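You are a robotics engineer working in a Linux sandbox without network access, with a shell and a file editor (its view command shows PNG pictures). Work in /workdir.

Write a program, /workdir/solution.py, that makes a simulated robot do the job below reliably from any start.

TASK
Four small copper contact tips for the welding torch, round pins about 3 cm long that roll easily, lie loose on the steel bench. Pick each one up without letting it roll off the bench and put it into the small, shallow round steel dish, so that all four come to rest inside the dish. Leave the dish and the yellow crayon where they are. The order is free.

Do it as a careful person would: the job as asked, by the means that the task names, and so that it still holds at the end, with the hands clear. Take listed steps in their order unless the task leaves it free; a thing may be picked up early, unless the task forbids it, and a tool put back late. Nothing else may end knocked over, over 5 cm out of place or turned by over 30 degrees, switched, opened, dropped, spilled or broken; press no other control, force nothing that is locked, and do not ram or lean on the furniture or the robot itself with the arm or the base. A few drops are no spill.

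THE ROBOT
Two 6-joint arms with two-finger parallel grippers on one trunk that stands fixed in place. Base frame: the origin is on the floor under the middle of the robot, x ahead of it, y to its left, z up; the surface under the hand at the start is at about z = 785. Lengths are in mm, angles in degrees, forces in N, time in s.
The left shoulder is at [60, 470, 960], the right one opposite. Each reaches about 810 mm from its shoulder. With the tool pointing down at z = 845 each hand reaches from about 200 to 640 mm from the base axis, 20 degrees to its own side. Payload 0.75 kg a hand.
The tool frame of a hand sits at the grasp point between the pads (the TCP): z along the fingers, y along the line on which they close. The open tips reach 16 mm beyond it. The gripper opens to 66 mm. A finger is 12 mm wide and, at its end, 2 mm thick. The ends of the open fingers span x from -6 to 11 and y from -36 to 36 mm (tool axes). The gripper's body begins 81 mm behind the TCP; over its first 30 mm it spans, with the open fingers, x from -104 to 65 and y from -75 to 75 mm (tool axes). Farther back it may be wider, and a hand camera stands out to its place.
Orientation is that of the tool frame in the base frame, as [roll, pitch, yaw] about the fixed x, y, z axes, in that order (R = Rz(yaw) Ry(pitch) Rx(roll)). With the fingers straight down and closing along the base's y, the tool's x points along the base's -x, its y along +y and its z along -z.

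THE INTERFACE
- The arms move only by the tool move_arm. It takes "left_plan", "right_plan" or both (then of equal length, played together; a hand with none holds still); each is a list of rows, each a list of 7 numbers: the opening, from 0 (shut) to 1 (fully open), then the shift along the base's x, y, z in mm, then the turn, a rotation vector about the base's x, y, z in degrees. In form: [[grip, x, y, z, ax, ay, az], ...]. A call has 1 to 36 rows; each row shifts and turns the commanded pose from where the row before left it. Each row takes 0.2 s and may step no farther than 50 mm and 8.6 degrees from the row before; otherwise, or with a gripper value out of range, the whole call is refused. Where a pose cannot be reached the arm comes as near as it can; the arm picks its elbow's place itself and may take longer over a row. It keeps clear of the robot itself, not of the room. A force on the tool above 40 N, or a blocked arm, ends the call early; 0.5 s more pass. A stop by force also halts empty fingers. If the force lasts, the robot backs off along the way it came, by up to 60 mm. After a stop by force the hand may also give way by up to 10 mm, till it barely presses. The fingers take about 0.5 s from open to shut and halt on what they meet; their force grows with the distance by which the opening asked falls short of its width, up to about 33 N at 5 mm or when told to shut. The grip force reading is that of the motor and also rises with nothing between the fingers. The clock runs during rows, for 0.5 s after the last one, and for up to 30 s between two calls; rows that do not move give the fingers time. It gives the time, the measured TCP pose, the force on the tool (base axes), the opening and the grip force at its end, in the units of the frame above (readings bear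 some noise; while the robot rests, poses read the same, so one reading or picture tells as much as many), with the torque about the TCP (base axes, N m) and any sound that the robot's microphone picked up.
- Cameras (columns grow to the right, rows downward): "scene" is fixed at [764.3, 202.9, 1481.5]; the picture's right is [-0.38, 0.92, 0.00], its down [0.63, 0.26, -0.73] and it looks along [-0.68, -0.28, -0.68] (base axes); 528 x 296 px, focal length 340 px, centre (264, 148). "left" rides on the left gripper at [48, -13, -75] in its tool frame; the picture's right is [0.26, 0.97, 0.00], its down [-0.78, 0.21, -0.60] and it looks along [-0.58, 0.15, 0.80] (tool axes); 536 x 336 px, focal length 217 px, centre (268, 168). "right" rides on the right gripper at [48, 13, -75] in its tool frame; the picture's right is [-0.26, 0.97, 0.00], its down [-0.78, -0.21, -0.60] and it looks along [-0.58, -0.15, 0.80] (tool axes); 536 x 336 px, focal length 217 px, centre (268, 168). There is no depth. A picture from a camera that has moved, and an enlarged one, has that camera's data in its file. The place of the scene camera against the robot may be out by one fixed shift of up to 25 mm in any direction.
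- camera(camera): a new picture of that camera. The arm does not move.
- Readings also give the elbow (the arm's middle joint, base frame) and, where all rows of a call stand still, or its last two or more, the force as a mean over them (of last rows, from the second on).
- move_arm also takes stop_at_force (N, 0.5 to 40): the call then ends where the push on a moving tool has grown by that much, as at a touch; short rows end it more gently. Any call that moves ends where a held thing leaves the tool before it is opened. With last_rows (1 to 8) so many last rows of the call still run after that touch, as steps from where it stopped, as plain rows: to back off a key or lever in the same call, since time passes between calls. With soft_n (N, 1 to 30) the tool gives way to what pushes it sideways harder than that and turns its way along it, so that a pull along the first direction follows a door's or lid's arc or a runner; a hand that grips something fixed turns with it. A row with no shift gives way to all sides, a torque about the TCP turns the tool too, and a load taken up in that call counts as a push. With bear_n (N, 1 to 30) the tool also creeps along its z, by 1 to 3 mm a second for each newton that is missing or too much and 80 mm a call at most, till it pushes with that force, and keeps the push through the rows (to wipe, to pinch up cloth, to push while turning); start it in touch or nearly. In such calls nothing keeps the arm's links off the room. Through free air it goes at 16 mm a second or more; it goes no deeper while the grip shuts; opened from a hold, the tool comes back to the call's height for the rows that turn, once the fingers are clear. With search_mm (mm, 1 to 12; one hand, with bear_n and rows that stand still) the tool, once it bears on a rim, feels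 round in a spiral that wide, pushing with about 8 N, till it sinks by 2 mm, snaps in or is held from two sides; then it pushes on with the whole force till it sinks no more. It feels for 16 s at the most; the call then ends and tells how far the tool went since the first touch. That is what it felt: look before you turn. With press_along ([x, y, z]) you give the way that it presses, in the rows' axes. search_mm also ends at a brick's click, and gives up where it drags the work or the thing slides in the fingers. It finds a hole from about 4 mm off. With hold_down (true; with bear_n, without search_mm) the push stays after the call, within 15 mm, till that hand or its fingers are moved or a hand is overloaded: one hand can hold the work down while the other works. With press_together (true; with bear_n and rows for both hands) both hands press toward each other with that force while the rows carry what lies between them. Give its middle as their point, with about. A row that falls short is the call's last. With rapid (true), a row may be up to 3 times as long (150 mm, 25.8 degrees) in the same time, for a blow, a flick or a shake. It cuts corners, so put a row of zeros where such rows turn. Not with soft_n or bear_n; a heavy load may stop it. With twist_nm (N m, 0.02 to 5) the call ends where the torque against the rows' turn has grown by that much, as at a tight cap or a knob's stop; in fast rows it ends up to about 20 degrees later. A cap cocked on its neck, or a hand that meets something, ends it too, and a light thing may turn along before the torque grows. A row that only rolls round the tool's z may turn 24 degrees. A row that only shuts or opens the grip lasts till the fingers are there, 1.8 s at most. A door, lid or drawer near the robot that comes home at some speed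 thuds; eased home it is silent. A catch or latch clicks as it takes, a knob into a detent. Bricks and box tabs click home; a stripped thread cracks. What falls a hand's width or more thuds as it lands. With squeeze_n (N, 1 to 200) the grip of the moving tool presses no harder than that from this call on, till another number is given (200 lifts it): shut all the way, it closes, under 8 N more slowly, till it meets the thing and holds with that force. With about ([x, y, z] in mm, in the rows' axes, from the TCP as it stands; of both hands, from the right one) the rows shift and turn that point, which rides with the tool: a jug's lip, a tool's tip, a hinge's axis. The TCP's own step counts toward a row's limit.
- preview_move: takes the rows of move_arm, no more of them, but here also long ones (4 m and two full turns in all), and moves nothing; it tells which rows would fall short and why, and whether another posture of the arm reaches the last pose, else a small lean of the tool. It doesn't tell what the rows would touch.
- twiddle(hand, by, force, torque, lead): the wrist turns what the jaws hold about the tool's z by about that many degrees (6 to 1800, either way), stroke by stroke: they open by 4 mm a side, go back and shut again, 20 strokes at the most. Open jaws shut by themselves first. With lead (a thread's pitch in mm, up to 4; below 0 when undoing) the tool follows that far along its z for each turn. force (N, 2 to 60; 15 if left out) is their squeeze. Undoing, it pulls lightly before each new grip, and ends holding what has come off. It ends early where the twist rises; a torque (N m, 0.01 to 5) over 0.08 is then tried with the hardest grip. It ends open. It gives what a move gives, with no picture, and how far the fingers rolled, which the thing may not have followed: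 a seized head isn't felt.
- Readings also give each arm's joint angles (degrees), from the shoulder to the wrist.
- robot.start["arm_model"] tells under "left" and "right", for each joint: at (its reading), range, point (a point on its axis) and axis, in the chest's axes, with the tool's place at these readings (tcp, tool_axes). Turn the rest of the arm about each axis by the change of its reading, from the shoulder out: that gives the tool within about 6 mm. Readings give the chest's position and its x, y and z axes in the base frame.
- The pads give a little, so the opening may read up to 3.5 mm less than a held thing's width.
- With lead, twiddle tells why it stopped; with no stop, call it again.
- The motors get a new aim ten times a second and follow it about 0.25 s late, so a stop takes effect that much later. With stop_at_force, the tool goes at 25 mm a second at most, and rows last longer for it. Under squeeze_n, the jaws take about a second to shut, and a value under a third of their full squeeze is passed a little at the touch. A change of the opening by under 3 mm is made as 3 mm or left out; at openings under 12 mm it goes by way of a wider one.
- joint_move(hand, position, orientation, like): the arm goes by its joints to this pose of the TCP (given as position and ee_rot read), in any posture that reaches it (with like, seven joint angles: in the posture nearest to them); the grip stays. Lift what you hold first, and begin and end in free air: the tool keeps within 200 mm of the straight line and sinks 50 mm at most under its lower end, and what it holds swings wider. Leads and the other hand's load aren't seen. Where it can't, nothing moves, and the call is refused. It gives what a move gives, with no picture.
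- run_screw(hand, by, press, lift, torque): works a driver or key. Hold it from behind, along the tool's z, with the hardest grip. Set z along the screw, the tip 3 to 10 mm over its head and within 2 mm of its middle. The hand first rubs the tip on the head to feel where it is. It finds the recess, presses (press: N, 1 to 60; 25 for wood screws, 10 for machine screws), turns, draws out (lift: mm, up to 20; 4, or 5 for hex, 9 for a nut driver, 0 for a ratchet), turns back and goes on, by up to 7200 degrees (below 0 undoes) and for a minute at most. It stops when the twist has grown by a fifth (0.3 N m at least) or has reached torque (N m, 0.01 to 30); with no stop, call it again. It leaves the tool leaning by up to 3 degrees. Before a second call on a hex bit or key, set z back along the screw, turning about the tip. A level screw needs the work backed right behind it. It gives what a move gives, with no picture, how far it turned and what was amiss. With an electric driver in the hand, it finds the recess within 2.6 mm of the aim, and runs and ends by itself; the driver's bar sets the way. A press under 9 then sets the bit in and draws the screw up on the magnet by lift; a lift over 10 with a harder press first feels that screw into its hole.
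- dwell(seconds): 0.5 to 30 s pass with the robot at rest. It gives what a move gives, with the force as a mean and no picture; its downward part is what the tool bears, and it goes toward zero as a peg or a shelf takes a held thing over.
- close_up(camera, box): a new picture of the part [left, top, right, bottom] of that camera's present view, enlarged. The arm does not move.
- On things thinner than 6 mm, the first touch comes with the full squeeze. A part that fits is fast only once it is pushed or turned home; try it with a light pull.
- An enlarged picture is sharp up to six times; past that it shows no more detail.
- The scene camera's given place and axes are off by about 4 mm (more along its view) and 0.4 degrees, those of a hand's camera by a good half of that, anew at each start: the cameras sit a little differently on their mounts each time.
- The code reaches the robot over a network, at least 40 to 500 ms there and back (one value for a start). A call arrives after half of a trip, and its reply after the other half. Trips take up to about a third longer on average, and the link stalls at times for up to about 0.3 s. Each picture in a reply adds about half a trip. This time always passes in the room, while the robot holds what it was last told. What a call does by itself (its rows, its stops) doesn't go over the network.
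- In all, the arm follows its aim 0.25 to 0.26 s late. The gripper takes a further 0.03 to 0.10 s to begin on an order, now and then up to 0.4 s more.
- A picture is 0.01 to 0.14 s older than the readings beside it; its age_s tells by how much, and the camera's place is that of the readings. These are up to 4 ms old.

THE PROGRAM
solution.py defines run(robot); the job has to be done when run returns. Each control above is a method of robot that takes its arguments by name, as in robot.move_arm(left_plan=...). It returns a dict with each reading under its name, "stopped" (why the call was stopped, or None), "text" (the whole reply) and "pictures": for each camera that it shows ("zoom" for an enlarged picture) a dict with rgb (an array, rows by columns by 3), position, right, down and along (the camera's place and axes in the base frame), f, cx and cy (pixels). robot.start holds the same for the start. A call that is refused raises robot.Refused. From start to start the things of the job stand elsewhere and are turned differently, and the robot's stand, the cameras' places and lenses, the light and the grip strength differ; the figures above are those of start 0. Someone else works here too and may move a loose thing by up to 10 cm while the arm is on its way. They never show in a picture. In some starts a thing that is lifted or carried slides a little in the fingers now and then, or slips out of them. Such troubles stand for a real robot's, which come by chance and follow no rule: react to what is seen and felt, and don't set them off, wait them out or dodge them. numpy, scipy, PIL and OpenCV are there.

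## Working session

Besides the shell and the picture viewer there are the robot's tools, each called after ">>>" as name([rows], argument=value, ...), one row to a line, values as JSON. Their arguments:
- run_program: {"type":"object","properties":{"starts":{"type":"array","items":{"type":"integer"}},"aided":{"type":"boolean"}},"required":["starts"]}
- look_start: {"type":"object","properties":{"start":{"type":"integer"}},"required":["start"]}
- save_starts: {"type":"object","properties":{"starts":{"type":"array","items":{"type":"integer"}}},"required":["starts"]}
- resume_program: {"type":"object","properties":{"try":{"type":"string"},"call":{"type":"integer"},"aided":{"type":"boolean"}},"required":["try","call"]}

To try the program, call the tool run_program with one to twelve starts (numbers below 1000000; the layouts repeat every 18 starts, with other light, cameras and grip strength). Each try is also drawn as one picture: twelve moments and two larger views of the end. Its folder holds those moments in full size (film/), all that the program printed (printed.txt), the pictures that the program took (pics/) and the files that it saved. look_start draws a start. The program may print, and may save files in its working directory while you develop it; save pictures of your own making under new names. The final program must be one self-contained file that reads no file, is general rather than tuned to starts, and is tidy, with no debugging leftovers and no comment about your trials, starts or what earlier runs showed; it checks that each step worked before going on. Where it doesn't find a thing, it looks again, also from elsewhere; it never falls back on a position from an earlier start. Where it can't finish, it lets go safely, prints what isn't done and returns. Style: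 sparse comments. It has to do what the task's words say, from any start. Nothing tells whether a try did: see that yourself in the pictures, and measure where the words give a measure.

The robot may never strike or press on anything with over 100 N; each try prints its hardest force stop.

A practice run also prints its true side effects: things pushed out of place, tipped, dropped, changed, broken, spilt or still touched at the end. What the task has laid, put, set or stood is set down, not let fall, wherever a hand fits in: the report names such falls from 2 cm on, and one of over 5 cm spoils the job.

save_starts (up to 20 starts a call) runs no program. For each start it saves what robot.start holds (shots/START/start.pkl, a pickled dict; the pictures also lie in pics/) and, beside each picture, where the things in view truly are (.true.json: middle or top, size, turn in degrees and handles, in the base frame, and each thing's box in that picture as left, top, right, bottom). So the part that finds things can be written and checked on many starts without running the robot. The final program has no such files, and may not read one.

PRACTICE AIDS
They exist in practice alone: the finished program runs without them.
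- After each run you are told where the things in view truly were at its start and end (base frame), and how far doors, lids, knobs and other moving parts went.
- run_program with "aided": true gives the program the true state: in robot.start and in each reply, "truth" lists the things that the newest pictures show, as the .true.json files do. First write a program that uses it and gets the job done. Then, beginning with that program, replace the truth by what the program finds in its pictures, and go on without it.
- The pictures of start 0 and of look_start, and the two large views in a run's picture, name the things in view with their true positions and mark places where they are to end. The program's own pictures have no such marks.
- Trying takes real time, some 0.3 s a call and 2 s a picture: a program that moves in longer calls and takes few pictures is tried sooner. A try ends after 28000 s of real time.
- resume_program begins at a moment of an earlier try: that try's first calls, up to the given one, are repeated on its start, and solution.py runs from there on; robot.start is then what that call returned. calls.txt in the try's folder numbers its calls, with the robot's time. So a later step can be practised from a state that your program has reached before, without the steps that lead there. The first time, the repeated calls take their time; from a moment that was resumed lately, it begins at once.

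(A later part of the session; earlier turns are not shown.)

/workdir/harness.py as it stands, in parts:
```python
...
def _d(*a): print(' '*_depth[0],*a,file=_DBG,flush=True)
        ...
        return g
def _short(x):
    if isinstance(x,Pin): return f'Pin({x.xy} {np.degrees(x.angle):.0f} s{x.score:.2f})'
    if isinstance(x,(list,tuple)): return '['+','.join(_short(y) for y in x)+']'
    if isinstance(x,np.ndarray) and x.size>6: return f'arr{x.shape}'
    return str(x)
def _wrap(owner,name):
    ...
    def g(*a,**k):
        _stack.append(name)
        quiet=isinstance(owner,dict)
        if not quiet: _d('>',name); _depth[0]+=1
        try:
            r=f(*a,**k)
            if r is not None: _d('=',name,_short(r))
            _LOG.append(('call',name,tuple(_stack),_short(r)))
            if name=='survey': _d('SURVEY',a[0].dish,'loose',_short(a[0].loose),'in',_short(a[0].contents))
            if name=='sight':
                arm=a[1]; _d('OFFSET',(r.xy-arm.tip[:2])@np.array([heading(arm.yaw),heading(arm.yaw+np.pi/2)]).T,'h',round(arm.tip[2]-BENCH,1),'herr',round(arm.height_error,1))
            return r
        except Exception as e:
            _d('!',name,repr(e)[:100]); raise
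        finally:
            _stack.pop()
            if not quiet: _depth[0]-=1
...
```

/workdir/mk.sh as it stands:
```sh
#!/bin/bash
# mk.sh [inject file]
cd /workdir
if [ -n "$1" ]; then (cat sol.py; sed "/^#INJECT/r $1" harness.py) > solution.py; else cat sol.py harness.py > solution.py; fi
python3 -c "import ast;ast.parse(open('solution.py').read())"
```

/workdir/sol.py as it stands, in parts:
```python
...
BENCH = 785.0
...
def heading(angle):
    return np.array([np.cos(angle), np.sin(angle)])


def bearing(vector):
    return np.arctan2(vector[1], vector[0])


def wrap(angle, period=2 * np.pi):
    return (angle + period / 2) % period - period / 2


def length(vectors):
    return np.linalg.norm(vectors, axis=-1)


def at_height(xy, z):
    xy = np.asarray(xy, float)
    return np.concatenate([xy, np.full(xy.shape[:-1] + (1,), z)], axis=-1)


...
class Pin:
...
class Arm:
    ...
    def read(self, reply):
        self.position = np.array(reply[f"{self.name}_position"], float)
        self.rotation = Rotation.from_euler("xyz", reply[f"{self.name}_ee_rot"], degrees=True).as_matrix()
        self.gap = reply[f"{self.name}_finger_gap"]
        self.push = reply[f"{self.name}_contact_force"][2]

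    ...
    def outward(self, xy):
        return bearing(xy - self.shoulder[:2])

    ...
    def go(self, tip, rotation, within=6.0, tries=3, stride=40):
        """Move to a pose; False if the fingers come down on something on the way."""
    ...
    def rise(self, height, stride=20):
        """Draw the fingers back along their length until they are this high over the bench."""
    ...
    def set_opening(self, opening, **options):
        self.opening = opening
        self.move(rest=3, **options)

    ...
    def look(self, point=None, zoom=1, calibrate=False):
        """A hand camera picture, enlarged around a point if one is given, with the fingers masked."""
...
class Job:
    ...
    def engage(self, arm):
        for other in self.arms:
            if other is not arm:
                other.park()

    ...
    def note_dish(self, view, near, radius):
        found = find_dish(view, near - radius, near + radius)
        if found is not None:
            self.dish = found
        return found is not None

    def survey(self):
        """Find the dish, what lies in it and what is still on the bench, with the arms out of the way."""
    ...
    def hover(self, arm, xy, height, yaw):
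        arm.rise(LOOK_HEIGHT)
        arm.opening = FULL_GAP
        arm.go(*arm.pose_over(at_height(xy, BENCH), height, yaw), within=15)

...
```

```bash
cd /workdir && python3 - <<'E'
s=open('harness.py').read()
s=s.replace("            if r is not None: _d('=',name,_short(r))","            if r is not None and (name!='choose_grasp' or 'line_up' in _stack): _d('=',name,_short(r))")
s=s.replace("def _short(x):\n","def _short(x):\n    if isinstance(x,Grasp): return f'G(q{round(x.turn/1.57)} l{x.lean} r{x.roll} o{x.opening:.0f} room{x.room:.0f})'\n")
open('harness.py','w').write(s)
E
cat > inj_near.py <<'E'
_work=Job.work
_DIST=DISTS
def work(self):
    self.survey()
    key=int(abs(self.robot.start['left_position'][0])*10)
    D=_DIST[key%len(_DIST)]
    pin=sorted(self.loose,key=lambda p:length(p.xy-self.dish))[WHICH]
    for _ in range(3):
        todo=length(pin.xy-self.dish)-D
        if todo<4: break
        u=heading(bearing(pin.xy-self.dish))
        arm=min(self.arms,key=lambda a:length(a.shoulder[:2]-self.dish-u*(todo+60)))
        self.engage(arm); self.hover(arm,self.dish,80,arm.outward(self.dish)); self.note_dish(arm.look(),self.dish,100)
        rot=arm.rotation; arm.set_opening(0)
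        arm.go(at_height(self.dish+u*35,BENCH+32),rot,within=4,stride=15)
        for d in np.linspace(55,62+todo,4):
            arm.go(at_height(self.dish+u*d,BENCH+30),rot,within=2.5,tries=5,stride=6)
        arm.go(at_height(self.dish+u*(todo+25),BENCH+40),rot,within=10,stride=10); arm.rise(110)
        self.survey()
    _d('! NEAR',round(length(pin.xy-self.dish)),'want',D,'angle to radial',round(np.degrees(wrap(pin.angle-bearing(pin.xy-self.dish),np.pi))))
    _ch=Job.survey
    _n=[0]
    def only(s):
        _ch(s); s.loose=[p for p in s.loose if length(p.xy-s.dish)<115]
        if not s.loose and s.contents: s.contents=[Pin(np.zeros(2),0)]*4
    Job.survey=only
    _nl=Job.note_loose
    def nl(s,pins): _nl(s,[p for p in pins if length(p.xy-s.dish)<125])
    Job.note_loose=nl
    return _work(self)
Job.work=work
E
sed 's/DISTS/[76,80,84]/; s/WHICH/0/' inj_near.py > /tmp/inj.py; ./mk.sh /tmp/inj.py
```

```text
(no output)
```

>>> run_program(starts=[21,25,28,30])

```text
start 21: the program ran to its end; ended at 217 s after 175 calls; force stops 0; side effects: none; picture: runs/011_start21/film.png
truly, at the start (base frame, mm): contact tip middle [361.0, 175.0, 788.0], turned -66.0 degrees; tip dish middle [344.0, 47.0, 806.0], turned -165.0 degrees; contact tip middle [417.0, 168.0, 788.0], turned 8.0 degrees; contact tip middle [363.0, -90.0, 788.0], turned -51.0 degrees; contact tip middle [335.0, -234.0, 788.0], turned 9.0 degrees; yellow marking crayon middle [395.0, 340.0, 790.0], turned -90.0 degrees; channel offcut middle [610.0, 106.0, 810.0], turned -92.0 degrees; channel offcut middle [610.0, 29.0, 810.0], turned -90.0 degrees; butt joint plate middle [564.0, 340.0, 787.0], turned -90.0 degrees; fillet base plate middle [570.0, -100.0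, 787.0], turned -90.0 degrees; angle bracket middle [587.0, -100.0, 804.0], turned -90.0 degrees; butt joint plate middle [616.0, 340.0, 787.0], turned -90.0 degrees
truly, at the end (base frame, mm): contact tip middle [373.0, 74.0, 802.0], turned -53.0 degrees; tip dish middle [344.0, 74.0, 806.0], turned -170.0 degrees; contact tip middle [417.0, 168.0, 788.0], turned 8.0 degrees; contact tip middle [363.0, -90.0, 788.0], turned -51.0 degrees; contact tip middle [335.0, -234.0, 788.0], turned 9.0 degrees; yellow marking crayon middle [395.0, 340.0, 790.0], turned -90.0 degrees
All four contact tips are in the dish.

start 25: the program ran to its end; ended at 296 s after 198 calls; force stops 0; side effects: none; picture: runs/011_start25/film.png
truly, at the start (base frame, mm): contact tip middle [354.0, 198.0, 788.0], turned -72.0 degrees; tip dish middle [339.0, 18.0, 806.0], turned -180.0 degrees; contact tip middle [399.0, 125.0, 788.0], turned -5.0 degrees; contact tip middle [354.0, -138.0, 788.0], turned 65.0 degrees; contact tip middle [428.0, -331.0, 788.0], turned -114.0 degrees; yellow marking crayon middle [395.0, 240.0, 790.0], turned -90.0 degrees; butt joint plate middle [564.0, 240.0, 787.0], turned -90.0 degrees; channel offcut middle [610.0, 6.0, 810.0], turned -92.0 degrees; butt joint plate middle [616.0, 240.0, 787.0], turned -90.0 degrees; channel offcut middle [610.0, -71.0, 810.0], turned -90.0 degrees; angle bracket middle [587.0, -200.0, 804.0], turned -90.0 degrees; fillet base plate middle [570.0, -200.0, 787.0], turned -90.0 degrees
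truly, at the end (base frame, mm): tip dish middle [356.0, 52.0, 806.0], turned 174.0 degrees; contact tip middle [384.0, 55.0, 802.0], turned 128.0 degrees; contact tip middle [354.0, -138.0, 788.0], turned 65.0 degrees; contact tip middle [428.0, -331.0, 788.0], turned -114.0 degrees; yellow marking crayon middle [395.0, 240.0, 790.0], turned -90.0 degrees
All four contact tips are in the dish.

start 28: the program ran to its end; ended at 178 s after 179 calls; force stops 0; side effects: tip dish was pushed out of place; picture: runs/011_start28/film.png
truly, at the start (base frame, mm): contact tip middle [333.0, 167.0, 788.0], turned 166.0 degrees; tip dish middle [356.0, -16.0, 806.0], turned -162.0 degrees; contact tip middle [457.0, 152.0, 788.0], turned 10.0 degrees; contact tip middle [334.0, -149.0, 788.0], turned 110.0 degrees; contact tip middle [406.0, -201.0, 788.0], turned -13.0 degrees; yellow marking crayon middle [395.0, 290.0, 790.0], turned -90.0 degrees; channel offcut middle [610.0, 56.0, 810.0], turned -92.0 degrees; channel offcut middle [610.0, -21.0, 810.0], turned -90.0 degrees; butt joint plate middle [564.0, 290.0, 787.0], turned -90.0 degrees; fillet base plate middle [570.0, -150.0, 787.0], turned -90.0 degrees; angle bracket middle [587.0, -150.0, 804.0], turned -90.0 degrees; butt joint plate middle [616.0, 290.0, 787.0], turned -90.0 degrees
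truly, at the end (base frame, mm): contact tip middle [333.0, 167.0, 788.0], turned 166.0 degrees; tip dish middle [338.0, -74.0, 806.0], turned -152.0 degrees; contact tip middle [457.0, 152.0, 788.0], turned 10.0 degrees; contact tip middle [334.0, -149.0, 788.0], turned 110.0 degrees; yellow marking crayon middle [395.0, 290.0, 790.0], turned -90.0 degrees; butt joint plate middle [564.0, 290.0, 787.0], turned -90.0 degrees
truly, parts that move: near clamp arm turns from 0 (shut) to 85 (open) degrees: 1.3 at the start, 1.3 to 1.3 on the way, 1.3 at the end; near clamp handle turns from 0 (shut) to 60 (open) degrees: -0 at the start, -0 to -0 on the way, -0 at the end; first ram pusher slides from 0 (shut) to 25 (open) mm: 21.7 at the start, 21.7 to 21.7 on the way, 21.7 at the end
Not done: only 0 of 4 contact tips are seen in the dish.

start 30: the program ran to its end; ended at 469 s after 477 calls; force stops 0; side effects: tip dish was pushed out of place; picture: runs/011_start30/film.png
truly, at the start (base frame, mm): contact tip middle [388.0, 97.0, 788.0], turned -100.0 degrees; tip dish middle [316.0, -59.0, 806.0], turned -87.0 degrees; contact tip middle [399.0, 227.0, 788.0], turned 87.0 degrees; contact tip middle [477.0, -99.0, 788.0], turned 83.0 degrees; contact tip middle [416.0, -234.0, 788.0], turned 47.0 degrees; yellow marking crayon middle [395.0, 290.0, 790.0], turned -90.0 degrees; fillet base plate middle [570.0, -150.0, 787.0], turned -90.0 degrees; angle bracket middle [587.0, -150.0, 804.0], turned -90.0 degrees; channel offcut middle [610.0, 56.0, 810.0], turned -92.0 degrees; channel offcut middle [610.0, -21.0, 810.0], turned -90.0 degrees; butt joint plate middle [564.0, 290.0, 787.0], turned -90.0 degrees; butt joint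 plate middle [616.0, 290.0, 787.0], turned -90.0 degrees
truly, at the end (base frame, mm): contact tip middle [388.0, 97.0, 788.0], turned -100.0 degrees; tip dish middle [395.0, -68.0, 806.0], turned -104.0 degrees; contact tip middle [466.0, -88.0, 788.0], turned 86.0 degrees; contact tip middle [416.0, -234.0, 788.0], turned 47.0 degrees; yellow marking crayon middle [395.0, 290.0, 790.0], turned -90.0 degrees; butt joint plate middle [564.0, 290.0, 787.0], turned -90.0 degrees
truly, parts that move: near clamp arm turns from 0 (shut) to 85 (open) degrees: 1.3 at the start, 1.3 to 1.3 on the way, 1.3 at the end; near clamp handle turns from 0 (shut) to 60 (open) degrees: -0 at the start, -0 to -0 on the way, -0 at the end; first ram pusher slides from 0 (shut) to 25 (open) mm: 21.7 at the start, 21.7 to 21.7 on the way, 21.7 at the end
Setback: a tip is not seen under the fingers
Setback: a tip is not seen under the fingers
Setback: the fingers missed a tip
Setback: a tip is not seen under the fingers
Setback: there is no way in for the fingers at a tip
Not done: only 0 of 4 contact tips are seen in the dish.
```

```bash
cd /workdir && wc -l sol.py && cat -n sol.py | sed -n 1,420p
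```

```text
924 sol.py
     1	"""Pick four copper contact tips off the bench and lay them in the steel dish."""
     2	import itertools
     3	from dataclasses import dataclass
     4	
     5	import cv2
     6	import numpy as np
     7	from scipy.ndimage import map_coordinates, maximum_filter
     8	from scipy.optimize import minimize
     9	from scipy.spatial.transform import Rotation
    10	
    11	PIN_COUNT = 4
    12	BENCH = 785.0
    13	STOCK_HEIGHT = 55.0  # of the other things that stand on it
    14	WORK_LOW, WORK_HIGH = np.array([170.0, -600.0]), np.array([640.0, 560.0])
    15	
    16	PIN_RADIUS, PIN_LENGTH = 3.6, 28.0
    17	PIN_PROFILE = ([-14, -8.1, -7.9, 7, 14], [2.2, 2.2, 3.8, 3.8, 2.2])  # stem, body, nose
    18	RIM_RADIUS, RIM_HEIGHT = 73.0, 41.0
    19	FLOOR_RADIUS, FLOOR_HEIGHT = 59.0, 13.5
    20	
    21	TIP = np.array([3.5, 0.0, 16.0])  # middle of the fingers' end edges, tool frame
    22	HOUSING = np.r_[np.mgrid[-104:65:7j, -75:75:7j, -81:-80].reshape(3, -1).T,  # gripper's body and camera
    23	                np.mgrid[66:67, -35:35:5j, -60:-59].reshape(3, -1).T]
    24	FULL_GAP = 66.0
    25	WRIST_BACK = 216.0
    26	EASY_REACH, FULL_REACH = 555.0, 590.0  # shoulder to wrist
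    27	MAX_LEAN = 25
    28	MAX_TWIST = np.radians(152)
    29	SQUEEZE = 15
    30	SINKING_PUSH, BLOCKED_PUSH = 4.5, 13.0  # upward force as read: from friction alone, and against something
    31	LOOK_HEIGHT, CARRY_HEIGHT = 110.0, 62.0
    32	MAX_TRIES = 5
    33	UP = np.array([0.0, 0.0, 1.0])
    34	
    35	
    36	class Setback(Exception):
    37	    """A step did not work; the job goes on from a fresh look."""
    38	
    39	
    40	class Dropped(Setback):
    41	    pass
    42	
    43	
    44	# Geometry
    45	
    46	def heading(angle):
    47	    return np.array([np.cos(angle), np.sin(angle)])
    48	
    49	
    50	def bearing(vector):
    51	    return np.arctan2(vector[1], vector[0])
    52	
    53	
    54	def wrap(angle, period=2 * np.pi):
    55	    return (angle + period / 2) % period - period / 2
    56	
    57	
    58	def length(vectors):
    59	    return np.linalg.norm(vectors, axis=-1)
    60	
    61	
    62	def at_height(xy, z):
    63	    xy = np.asarray(xy, float)
    64	    return np.concatenate([xy, np.full(xy.shape[:-1] + (1,), z)], axis=-1)
    65	
    66	
    67	def circle(centre, radius, count=72):
    68	    return np.asarray(centre) + radius * heading(np.arange(count) * 2 * np.pi / count).T
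    69	
    70	
    71	def tool_rotation(yaw, lean=0, roll=0):
    72	    """Fingers down, camera looking along yaw; lean and roll (degrees) swing the fingers ahead and to the left."""
    73	    return Rotation.from_euler("yxz", [*np.radians([-lean, roll]), yaw]).as_matrix() @ np.diag([-1.0, 1, -1])
    74	
    75	
    76	def backed(point, rotation, height):
    77	    """The point drawn back along the fingers until it is that much higher."""
    78	    return point + rotation[:, 2] / rotation[2, 2] * height
    79	
    80	
    81	def view_past_rim(eye, pin, dish):
    82	    """By how much the lines of sight to a pin miss the dish's rim."""
    83	    share = (RIM_HEIGHT - PIN_RADIUS) / (eye[2] - BENCH - PIN_RADIUS)
    84	    return length(pin.points() * (1 - share) + eye[:2] * share - dish).min() - RIM_RADIUS - PIN_RADIUS
    85	
    86	
    87	def finger(gap, side, height):
    88	    """Corners of one finger's section at this height over its end, tool frame."""
    89	    front, back = 8 + 0.23 * height, -1 - 0.46 * height
    90	    inner, outer = gap / 2 + 0.5, gap / 2 + 2 + 0.4 * height
    91	    corners = [[front, outer], [front, inner], [back, inner + 0.12 * height], [back, outer]]
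    92	    return at_height(corners, TIP[2] - height) * [1, side, 1]
    93	
    94	
    95	@dataclass(eq=False)
    96	class Pin:
    97	    xy: np.ndarray
    98	    angle: float
    99	    score: float = 0.0
   100	
   101	    def points(self):
   102	        return self.xy + np.linspace(-12, 12, 7)[:, None] * heading(self.angle)
   103	
   104	    def distance(self, points):
   105	        return length(np.asarray(points)[..., None, :] - self.points()).min(-1)
   106	
   107	    def shifted(self, shift):
   108	        return Pin(self.xy + shift, self.angle, self.score)
   109	
   110	
   111	def scene_error(pin, guess):
   112	    """How far a pin lies from where it was first seen, unless it has plainly been moved since."""
   113	    return (pin.xy - guess.xy) * (length(pin.xy - guess.xy) < 45)
   114	
   115	
   116	def distinct(pins, apart=5):
   117	    kept = []
   118	    for pin in sorted(pins, key=lambda p: -p.score):
   119	        if all(np.mean(other.distance(pin.points()) < apart) < 0.3 for other in kept):
   120	            kept.append(pin)
   121	    return kept
   122	
   123	
   124	# Vision
   125	
   126	class View:
   127	    """A picture with its camera; `hidden` marks pixels that are not to be searched."""
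   128	
   129	    def __init__(self, picture, shift=(0, 0, 0)):
   130	        self.rgb = np.asarray(picture["rgb"]).astype(np.float32)
   131	        self.eye = np.asarray(picture["position"], float) + shift
   132	        self.axes = np.array([picture["right"], picture["down"], picture["along"]], float)
   133	        self.f = float(picture["f"])
   134	        self.centre = np.array([picture["cx"], picture["cy"]], float)
   135	        self.size = np.array(self.rgb.shape[1::-1])
   136	        self.hidden = np.zeros(self.rgb.shape[:2], np.uint8)
   137	
   138	    def project(self, points):
   139	        local = (np.asarray(points, float) - self.eye) @ self.axes.T
   140	        return self.centre + self.f * local[..., :2] / np.maximum(local[..., 2:], 1e-3)
   141	
   142	    def locate(self, pixels, z):
   143	        rays = at_height((np.asarray(pixels, float) - self.centre) / self.f, 1.0) @ self.axes
   144	        return (self.eye + rays * (z - self.eye[2]) / np.minimum(rays[..., 2:], -0.05))[..., :2]
   145	
   146	    def box(self, pixel, zoom):
   147	        span = self.size / zoom
   148	        corner = np.clip(pixel - span / 2, 0, self.size - span)
   149	        return [int(round(v)) for v in (*corner, *(corner + span))]
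   150	
   151	    def hide(self, points):
   152	        if ((points - self.eye) @ self.axes[2]).min() > 5:
   153	            cv2.fillConvexPoly(self.hidden, cv2.convexHull(self.project(points).astype(np.int32)), 1)
   154	
   155	    def hide_dish(self, centre, doubt=0):
   156	        self.hide(np.r_[at_height(circle(centre, RIM_RADIUS + 2 - doubt), BENCH + RIM_HEIGHT),
   157	                        at_height(circle(centre, FLOOR_RADIUS - 3 - doubt), BENCH)])
   158	
   159	
   160	class Plan:
   161	    """Part of a view redrawn as seen from above, on the level plane z."""
   162	
   163	    def __init__(self, view, low, high, z, step):
   164	        corners = view.locate(view.size * [[0, 0], [1, 0], [0, 1], [1, 1]], z)
   165	        self.low = np.maximum(low, corners.min(0))
   166	        high = np.maximum(np.minimum(high, corners.max(0)), self.low + 40)
   167	        self.step = step
   168	        self.xy = np.dstack(np.meshgrid(*(np.arange(a, b, step) for a, b in zip(self.low, high)), indexing="ij"))
   169	        pixels = np.clip(view.project(at_height(self.xy, z)) - 0.5, -9, 9999).astype(np.float32)
   170	        pixels_per_step = step * view.f / length(at_height((self.low + high) / 2, z) - view.eye)
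   171	        source = cv2.GaussianBlur(view.rgb, (0, 0), max(0.5, 0.45 * pixels_per_step))
   172	        rgb = cv2.remap(source, pixels, None, cv2.INTER_LINEAR, borderMode=cv2.BORDER_REPLICATE)
   173	        self.seen = cv2.remap(1 - view.hidden, pixels, None, cv2.INTER_NEAREST) > 0
   174	        red, green, blue = np.moveaxis(np.log(rgb + 8), 2, 0)
   175	        self.grey = np.log(rgb.mean(2) + 8)
   176	        self.warmth = red - blue
   177	        self.yellow = self.seen & (green - blue > 0.28) & (green - blue > 0.62 * self.warmth)
   178	
   179	    def sample(self, image, xy):
   180	        return map_coordinates(image, np.moveaxis((xy - self.low) / self.step, -1, 0), order=1)
   181	
   182	    def excess(self, image, window=36):
   183	        """The image less its local median, unseen parts being filled in from around them."""
   184	        weight = self.seen.astype(np.float32)
   185	        total, share = (cv2.GaussianBlur(a, (0, 0), 8 / self.step) for a in (image * weight, weight))
   186	        image = np.where(self.seen, image, total / (share + 1e-6))
   187	        low, span = image.min(), np.ptp(image) + 1e-6
   188	        coded = ((image - low) * 255 / span + 0.5).astype(np.uint8)
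   189	        median = cv2.medianBlur(coded, int(window / self.step) | 1) * span / 255 + low
   190	        return ((image - median) * self.seen).astype(np.float32)
   191	
   192	
   193	def pin_outline(pose, slant, margins):
   194	    """Silhouettes of a lying pin in a plan, grown by each margin.
   195	
   196	    The pose is x, y, turn and stretch, the last two in mm at the pin's end;
   197	    slant is the run of the line of sight per unit of height.
   198	    """
   199	    half = PIN_LENGTH / 2
   200	    axis, side = heading(pose[2] / half), heading(pose[2] / half + np.pi / 2)
   201	    scale, widen = 1 + pose[3] / half, np.hypot(1, slant @ side)
   202	    margins = np.array(margins)[:, None]
   203	    stations, across = np.linspace(-13, 13, 18), np.linspace(-1.3, 1.3, 5) * widen
   204	    r = np.interp(stations, *PIN_PROFILE) * widen * scale + margins
   205	    end = (half + 2 * abs(slant @ axis)) * scale + margins + 0 * across
   206	    u = np.hstack([stations * scale + 0 * r] * 2 + [end, -end])
   207	    v = np.hstack([r, -r] + [across + 0 * end] * 2)
   208	    return pose[:2] + u[..., None] * axis + v[..., None] * side
   209	
   210	
   211	def bar_kernel(angle, step):
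   212	    reach = int(20 / step)
   213	    grid = np.dstack(np.mgrid[-reach:reach + 1, -reach:reach + 1]) * step
   214	    u, v = abs(grid @ heading(angle)), abs(grid @ heading(angle + np.pi / 2))
   215	    inner = (u < 12) & (v < 3.3)
   216	    ring = (u < 19) & (v < 9) & ((u > 16) | (v > 5.5))
   217	    return (inner / inner.sum() - ring / ring.sum()).astype(np.float32)
   218	
   219	
   220	def fit_pin(plan, likeness, xy, angle, slant):
   221	    """Pose and contrast of the outline that best parts pin from ground."""
   222	    def cost(pose):
   223	        bands = plan.sample(likeness, pin_outline(pose, slant, (-1.5, -0.7, 0.9, 1.8)))
   224	        return bands[2:].mean() - bands[:2].mean() + 0.01 * pose[3] ** 2
   225	
   226	    fits = []
   227	    for flip in (0, np.pi):
   228	        start = np.r_[xy, (angle + flip) * PIN_LENGTH / 2, 0]
   229	        simplex = start + np.r_[np.zeros((1, 4)), 1.2 * np.eye(4)]
   230	        fits.append(minimize(cost, start, method="Nelder-Mead",
   231	                             options=dict(initial_simplex=simplex, xatol=0.1, fatol=0.003, maxfev=120)))
   232	    best = min(fits, key=lambda fit: fit.fun)
   233	    return best.x, -best.fun
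   234	
   235	
   236	def find_pins(view, low, high, step=0.7, dish=None):
   237	    """Pins on the bench or, given its centre, on the dish's floor; best first."""
   238	    z = BENCH + PIN_RADIUS + (0 if dish is None else FLOOR_HEIGHT)
   239	    plan = Plan(view, low, high, z, step)
   240	    if dish is not None:
   241	        plan.seen &= length(plan.xy - dish) < FLOOR_RADIUS + 7
   242	    if plan.seen.sum() * step ** 2 < 600:
   243	        return []
   244	    warm, bright = plan.excess(plan.warmth), plan.excess(plan.grey)
   245	    # Glare can turn a pin's top face white, so brightness counts as well as colour.
   246	    likeness = np.clip(np.maximum(warm, 0) / (0.3 if dish is None else 0.15) + np.maximum(bright - 0.08, 0) / 0.3, 0, 1)
   247	    likeness[cv2.dilate(plan.yellow.astype(np.uint8), np.ones((5, 5))) > 0] = 0
   248	    angles = np.arange(16) * np.pi / 16
   249	    response = np.array([cv2.filter2D(likeness, -1, bar_kernel(a, step)) for a in angles])
   250	    best = response.max(0)
   251	    peaks = np.argwhere((best > 0.12) & (best == maximum_filter(best, int(5 / step) | 1)))
   252	    colour = np.array([cv2.filter2D(np.clip(warm, 0, 0.3), -1, bar_kernel(a, step)) for a in angles]).max(0)
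   253	    pins = []
   254	    for i, j in sorted(peaks, key=lambda p: -colour[tuple(p)])[:14]:
   255	        slant = (plan.xy[i, j] - view.eye[:2]) / (view.eye[2] - z)
   256	        pose, contrast = fit_pin(plan, likeness, plan.xy[i, j], angles[response[:, i, j].argmax()], slant)
   257	        outlines = pin_outline(pose, slant, (-1.5, -0.7, 1.3, 2.4))
   258	        greys, warmths = (plan.sample(image, outlines) for image in (plan.grey, plan.warmth))
   259	        copper = np.percentile(warmths[:2].mean(0) - warmths[2:].mean(0), 70)
   260	        edge = np.percentile(np.hypot(greys[:2].mean(0) - greys[2], 2 * (warmths[:2].mean(0) - warmths[2])), 25)
   261	        visible = plan.sample(plan.seen.astype(np.float32), outlines[1]).mean()
   262	        if dish is None:
   263	            real = contrast > 0.28 and copper > 0.06 and edge > 0.13
   264	        else:
   265	            real = contrast > 0.35 and copper > 0.04 and length(pose[:2] - dish) < FLOOR_RADIUS - 1
   266	        if real and visible > 0.85:
   267	            pins.append(Pin(pose[:2], pose[2] * 2 / PIN_LENGTH, contrast))
   268	            if dish is not None:  # they lie close there, and no part of one may count for another
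   269	                cells = np.round((outlines[2] - plan.low) / step).astype(np.int32)[:, ::-1]
   270	                cv2.fillConvexPoly(likeness, cv2.convexHull(np.ascontiguousarray(cells)), 0)
   271	    return distinct(pins)
   272	
   273	
   274	def find_crayon(view, low, high):
   275	    plan = Plan(view, low, high, BENCH + 5, 2.0)
   276	    return plan.xy[cv2.morphologyEx(plan.yellow.astype(np.uint8), cv2.MORPH_OPEN, np.ones((2, 2))) > 0]
   277	
   278	
   279	def find_dish(view, low, high, least_seen=0.35, step=1.25):
   280	    """Centre of the dish, from its round rim and the bright steel within; None if it is not in view."""
   281	    plan = Plan(view, low - 100, high + 100, BENCH + RIM_HEIGHT, step)
   282	    slopes = np.array([np.gradient(cv2.GaussianBlur(c, (0, 0), 0.7), step) for c in (plan.grey, 3 * plan.warmth)])
   283	    seen = cv2.erode(plan.seen.astype(np.uint8), np.ones((5, 5))).astype(np.float32)
   284	    (rows, columns), pad, count = seen.shape, int(80 / step), 72
   285	    radii = RIM_RADIUS + np.array([-2.5, 0, 2.5])
   286	    votes, cover = np.zeros((2, len(radii), rows, columns), np.float32)
   287	    padded = np.pad(seen, pad)
   288	    for normal in circle((0, 0), 1, count):
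   289	        across = np.hypot(*(slopes[:, 0] * normal[0] + slopes[:, 1] * normal[1]))
   290	        along = np.hypot(*(slopes[:, 1] * normal[0] - slopes[:, 0] * normal[1]))
   291	        edge = np.tanh(np.maximum(across - 1.5 * along - 0.01, 0) / 0.04).astype(np.float32)
   292	        edge = np.pad(cv2.GaussianBlur(cv2.dilate(edge, np.ones((3, 3))), (0, 0), 0.8) * seen, pad)
   293	        for k, radius in enumerate(radii):
   294	            i, j = np.round(pad + normal * radius / step).astype(int)
   295	            votes[k] += edge[i:i + rows, j:j + columns]
   296	            cover[k] += padded[i:i + rows, j:j + columns]
   297	    score = (votes / np.maximum(cover + 4, least_seen * count)).max(0)
   298	    peaks = np.argwhere((score > 0.6) & (score == maximum_filter(score, 15)))
   299	    for i, j in sorted(peaks, key=lambda p: -score[tuple(p)])[:6]:
   300	        distance = length(plan.xy - plan.xy[i, j]) - RIM_RADIUS
   301	        inside, around = plan.seen & (distance < -6), plan.seen & (distance > 6) & (distance < 40)
   302	        if inside.any() and around.any() and np.median(plan.grey[inside]) > np.median(plan.grey[around]) + 0.03:
   303	            return plan.xy[i, j]
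   304	    return None
   305	
   306	
   307	def camera_offset(view, position, rotation, gap):
   308	    """Shift of a hand camera, in tool axes, that lays the fingers' known outline on their picture."""
   309	    grey = np.log(cv2.GaussianBlur(view.rgb.mean(2), (0, 0), 0.6) + 8)
   310	    depth = (position + rotation @ TIP - view.eye) @ view.axes[2]
   311	    pixels_per_mm = view.f / depth
   312	    points, normals = [], []
   313	    for side in (-1, 1):
   314	        end, above = (view.project(position + finger(gap, side, h) @ rotation.T) for h in (0, 10))
   315	        middle = np.r_[end, above].mean(0)
   316	        for a, b in ((above[0], end[0]), (end[1], end[2]), (end[2], above[2])):
   317	            normal = np.array([a[1] - b[1], b[0] - a[0]]) / length(b - a)
   318	            points += list(np.linspace(a, b, 10)[1:-1] - 0.5)
   319	            normals += [normal * np.sign(normal @ ((a + b) / 2 - middle))] * 8
   320	    shifts = np.dstack(np.mgrid[-6:6.1:0.25, -6:6.1:0.25]).reshape(-1, 1, 2)
   321	    outside, inside = (map_coordinates(grey, (points + (shifts + s * np.array(normals)) * pixels_per_mm).T[::-1],
   322	                                       order=1, mode="nearest") for s in (0.5, -0.5))
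   323	    score = np.tanh((outside - inside) / 0.25).mean(0)
   324	    return -rotation.T @ (shifts[score.argmax(), 0] @ view.axes[:2]), score.max()
   325	
   326	
   327	# Motion
   328	
   329	class Arm:
   330	    """One arm, steered by the middle of its fingertips and corrected on its readings."""
   331	
   332	    def __init__(self, robot, name):
   333	        self.robot, self.name = robot, name
   334	        start = robot.start
   335	        self.shoulder = (np.array(start["arm_model"][name]["point"][1]) @ np.array(start["chest axes"])
   336	                         + start["chest position"])
   337	        self.opening = FULL_GAP
   338	        self.held_width = 0.0
   339	        self.height_error = 0.0
   340	        self.camera_offsets = []
   341	        self.parked = False
   342	        self.read(start)
   343	        camera = View(start["pictures"][name])
   344	        self.camera_place = self.rotation.T @ (camera.eye - self.position)
   345	        self.camera_axes = camera.axes @ self.rotation
   346	
   347	    def read(self, reply):
   348	        self.position = np.array(reply[f"{self.name}_position"], float)
   349	        self.rotation = Rotation.from_euler("xyz", reply[f"{self.name}_ee_rot"], degrees=True).as_matrix()
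   350	        self.gap = reply[f"{self.name}_finger_gap"]
   351	        self.push = reply[f"{self.name}_contact_force"][2]
   352	
   353	    @property
   354	    def tip(self):
   355	        return self.position + self.rotation @ TIP - self.height_error * UP
   356	
   357	    @property
   358	    def height(self):
   359	        return self.tip[2] - BENCH
   360	
   361	    @property
   362	    def yaw(self):
   363	        return bearing(self.rotation[:, 1]) - np.pi / 2
   364	
   365	    def outward(self, xy):
   366	        return bearing(xy - self.shoulder[:2])
   367	
   368	    def stretch(self, tip, rotation):
   369	        return length(tip - WRIST_BACK * rotation[:, 2] - self.shoulder)
   370	
   371	    def pose_over(self, point, height, yaw):
   372	        """Tip and rotation that aim at a point from this height, leaning no more than the reach demands."""
   373	        for lean in range(MAX_LEAN + 1):
   374	            rotation = tool_rotation(yaw, *lean * heading(self.outward(point[:2]) - yaw))
   375	            tip = backed(point, rotation, height)
   376	            if max(self.stretch(tip, rotation), self.stretch(point, rotation) - height / 4) < EASY_REACH:
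   377	                break
   378	        return tip, rotation
   379	
   380	    def reaches(self, point):
   381	        return self.stretch(point, tool_rotation(self.outward(point[:2]), MAX_LEAN)) < EASY_REACH + 15
   382	
   383	    def eye(self, tip, rotation):
   384	        return tip + rotation @ (self.camera_place - TIP)
   385	
   386	    def hull(self):
   387	        points = np.r_[finger(self.gap, -1, 0), finger(self.gap, 1, 0), HOUSING, HOUSING - 60 * UP]
   388	        return self.position + points @ self.rotation.T
   389	
   390	    def move(self, shift=(0, 0, 0), turn=(0, 0, 0), stride=40, rest=0, **options):
   391	        shift, turn = np.asarray(shift, float), np.asarray(turn, float)
   392	        count = int(np.clip(np.ceil(max(length(shift) / stride, length(turn) / 8)), 1, 36 - rest))
   393	        grip = self.opening / FULL_GAP
   394	        rows = [[grip, *(shift / count).tolist(), *(turn / count).tolist()]] * count + [[grip] + [0.0] * 6] * rest
   395	        reply = self.robot.move_arm(**{f"{self.name}_plan": rows}, **options)
   396	        self.read(reply)
   397	        self.parked = False
   398	        if self.held_width and self.gap < 0.45 * self.held_width:
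   399	            self.held_width = 0.0
   400	            raise Dropped("a tip slipped from the fingers")
   401	        if reply["stopped"] and "left the tool" not in reply["stopped"]:
   402	            raise Setback(reply["stopped"])
   403	
   404	    def error(self, tip, rotation):
   405	        shift = tip + self.height_error * UP - rotation @ TIP - self.position
   406	        return shift, Rotation.from_matrix(rotation @ self.rotation.T).as_rotvec(degrees=True)
   407	
   408	    def go(self, tip, rotation, within=6.0, tries=3, stride=40):
   409	        """Move to a pose; False if the fingers come down on something on the way."""
   410	        # The wrist cannot roll through the side that faces its shoulder, so long turns go the other way.
   411	        outward = self.outward(self.tip[:2])
   412	        now, then = (wrap(yaw - outward) for yaw in (self.yaw, bearing(rotation[:, 1]) - np.pi / 2))
   413	        if abs(then - now) > np.radians(150):
   414	            self.move(turn=np.degrees(then - now) / 2 * UP)
   415	        for _ in range(tries):
   416	            self.move(*self.error(tip, rotation), stride=stride, rest=1)
   417	            shift, turn = self.error(tip, rotation)
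   418	            if self.push > BLOCKED_PUSH or (length(shift) < within and length(turn) < 4):
   419	                break
   420	        return self.push <= BLOCKED_PUSH
```

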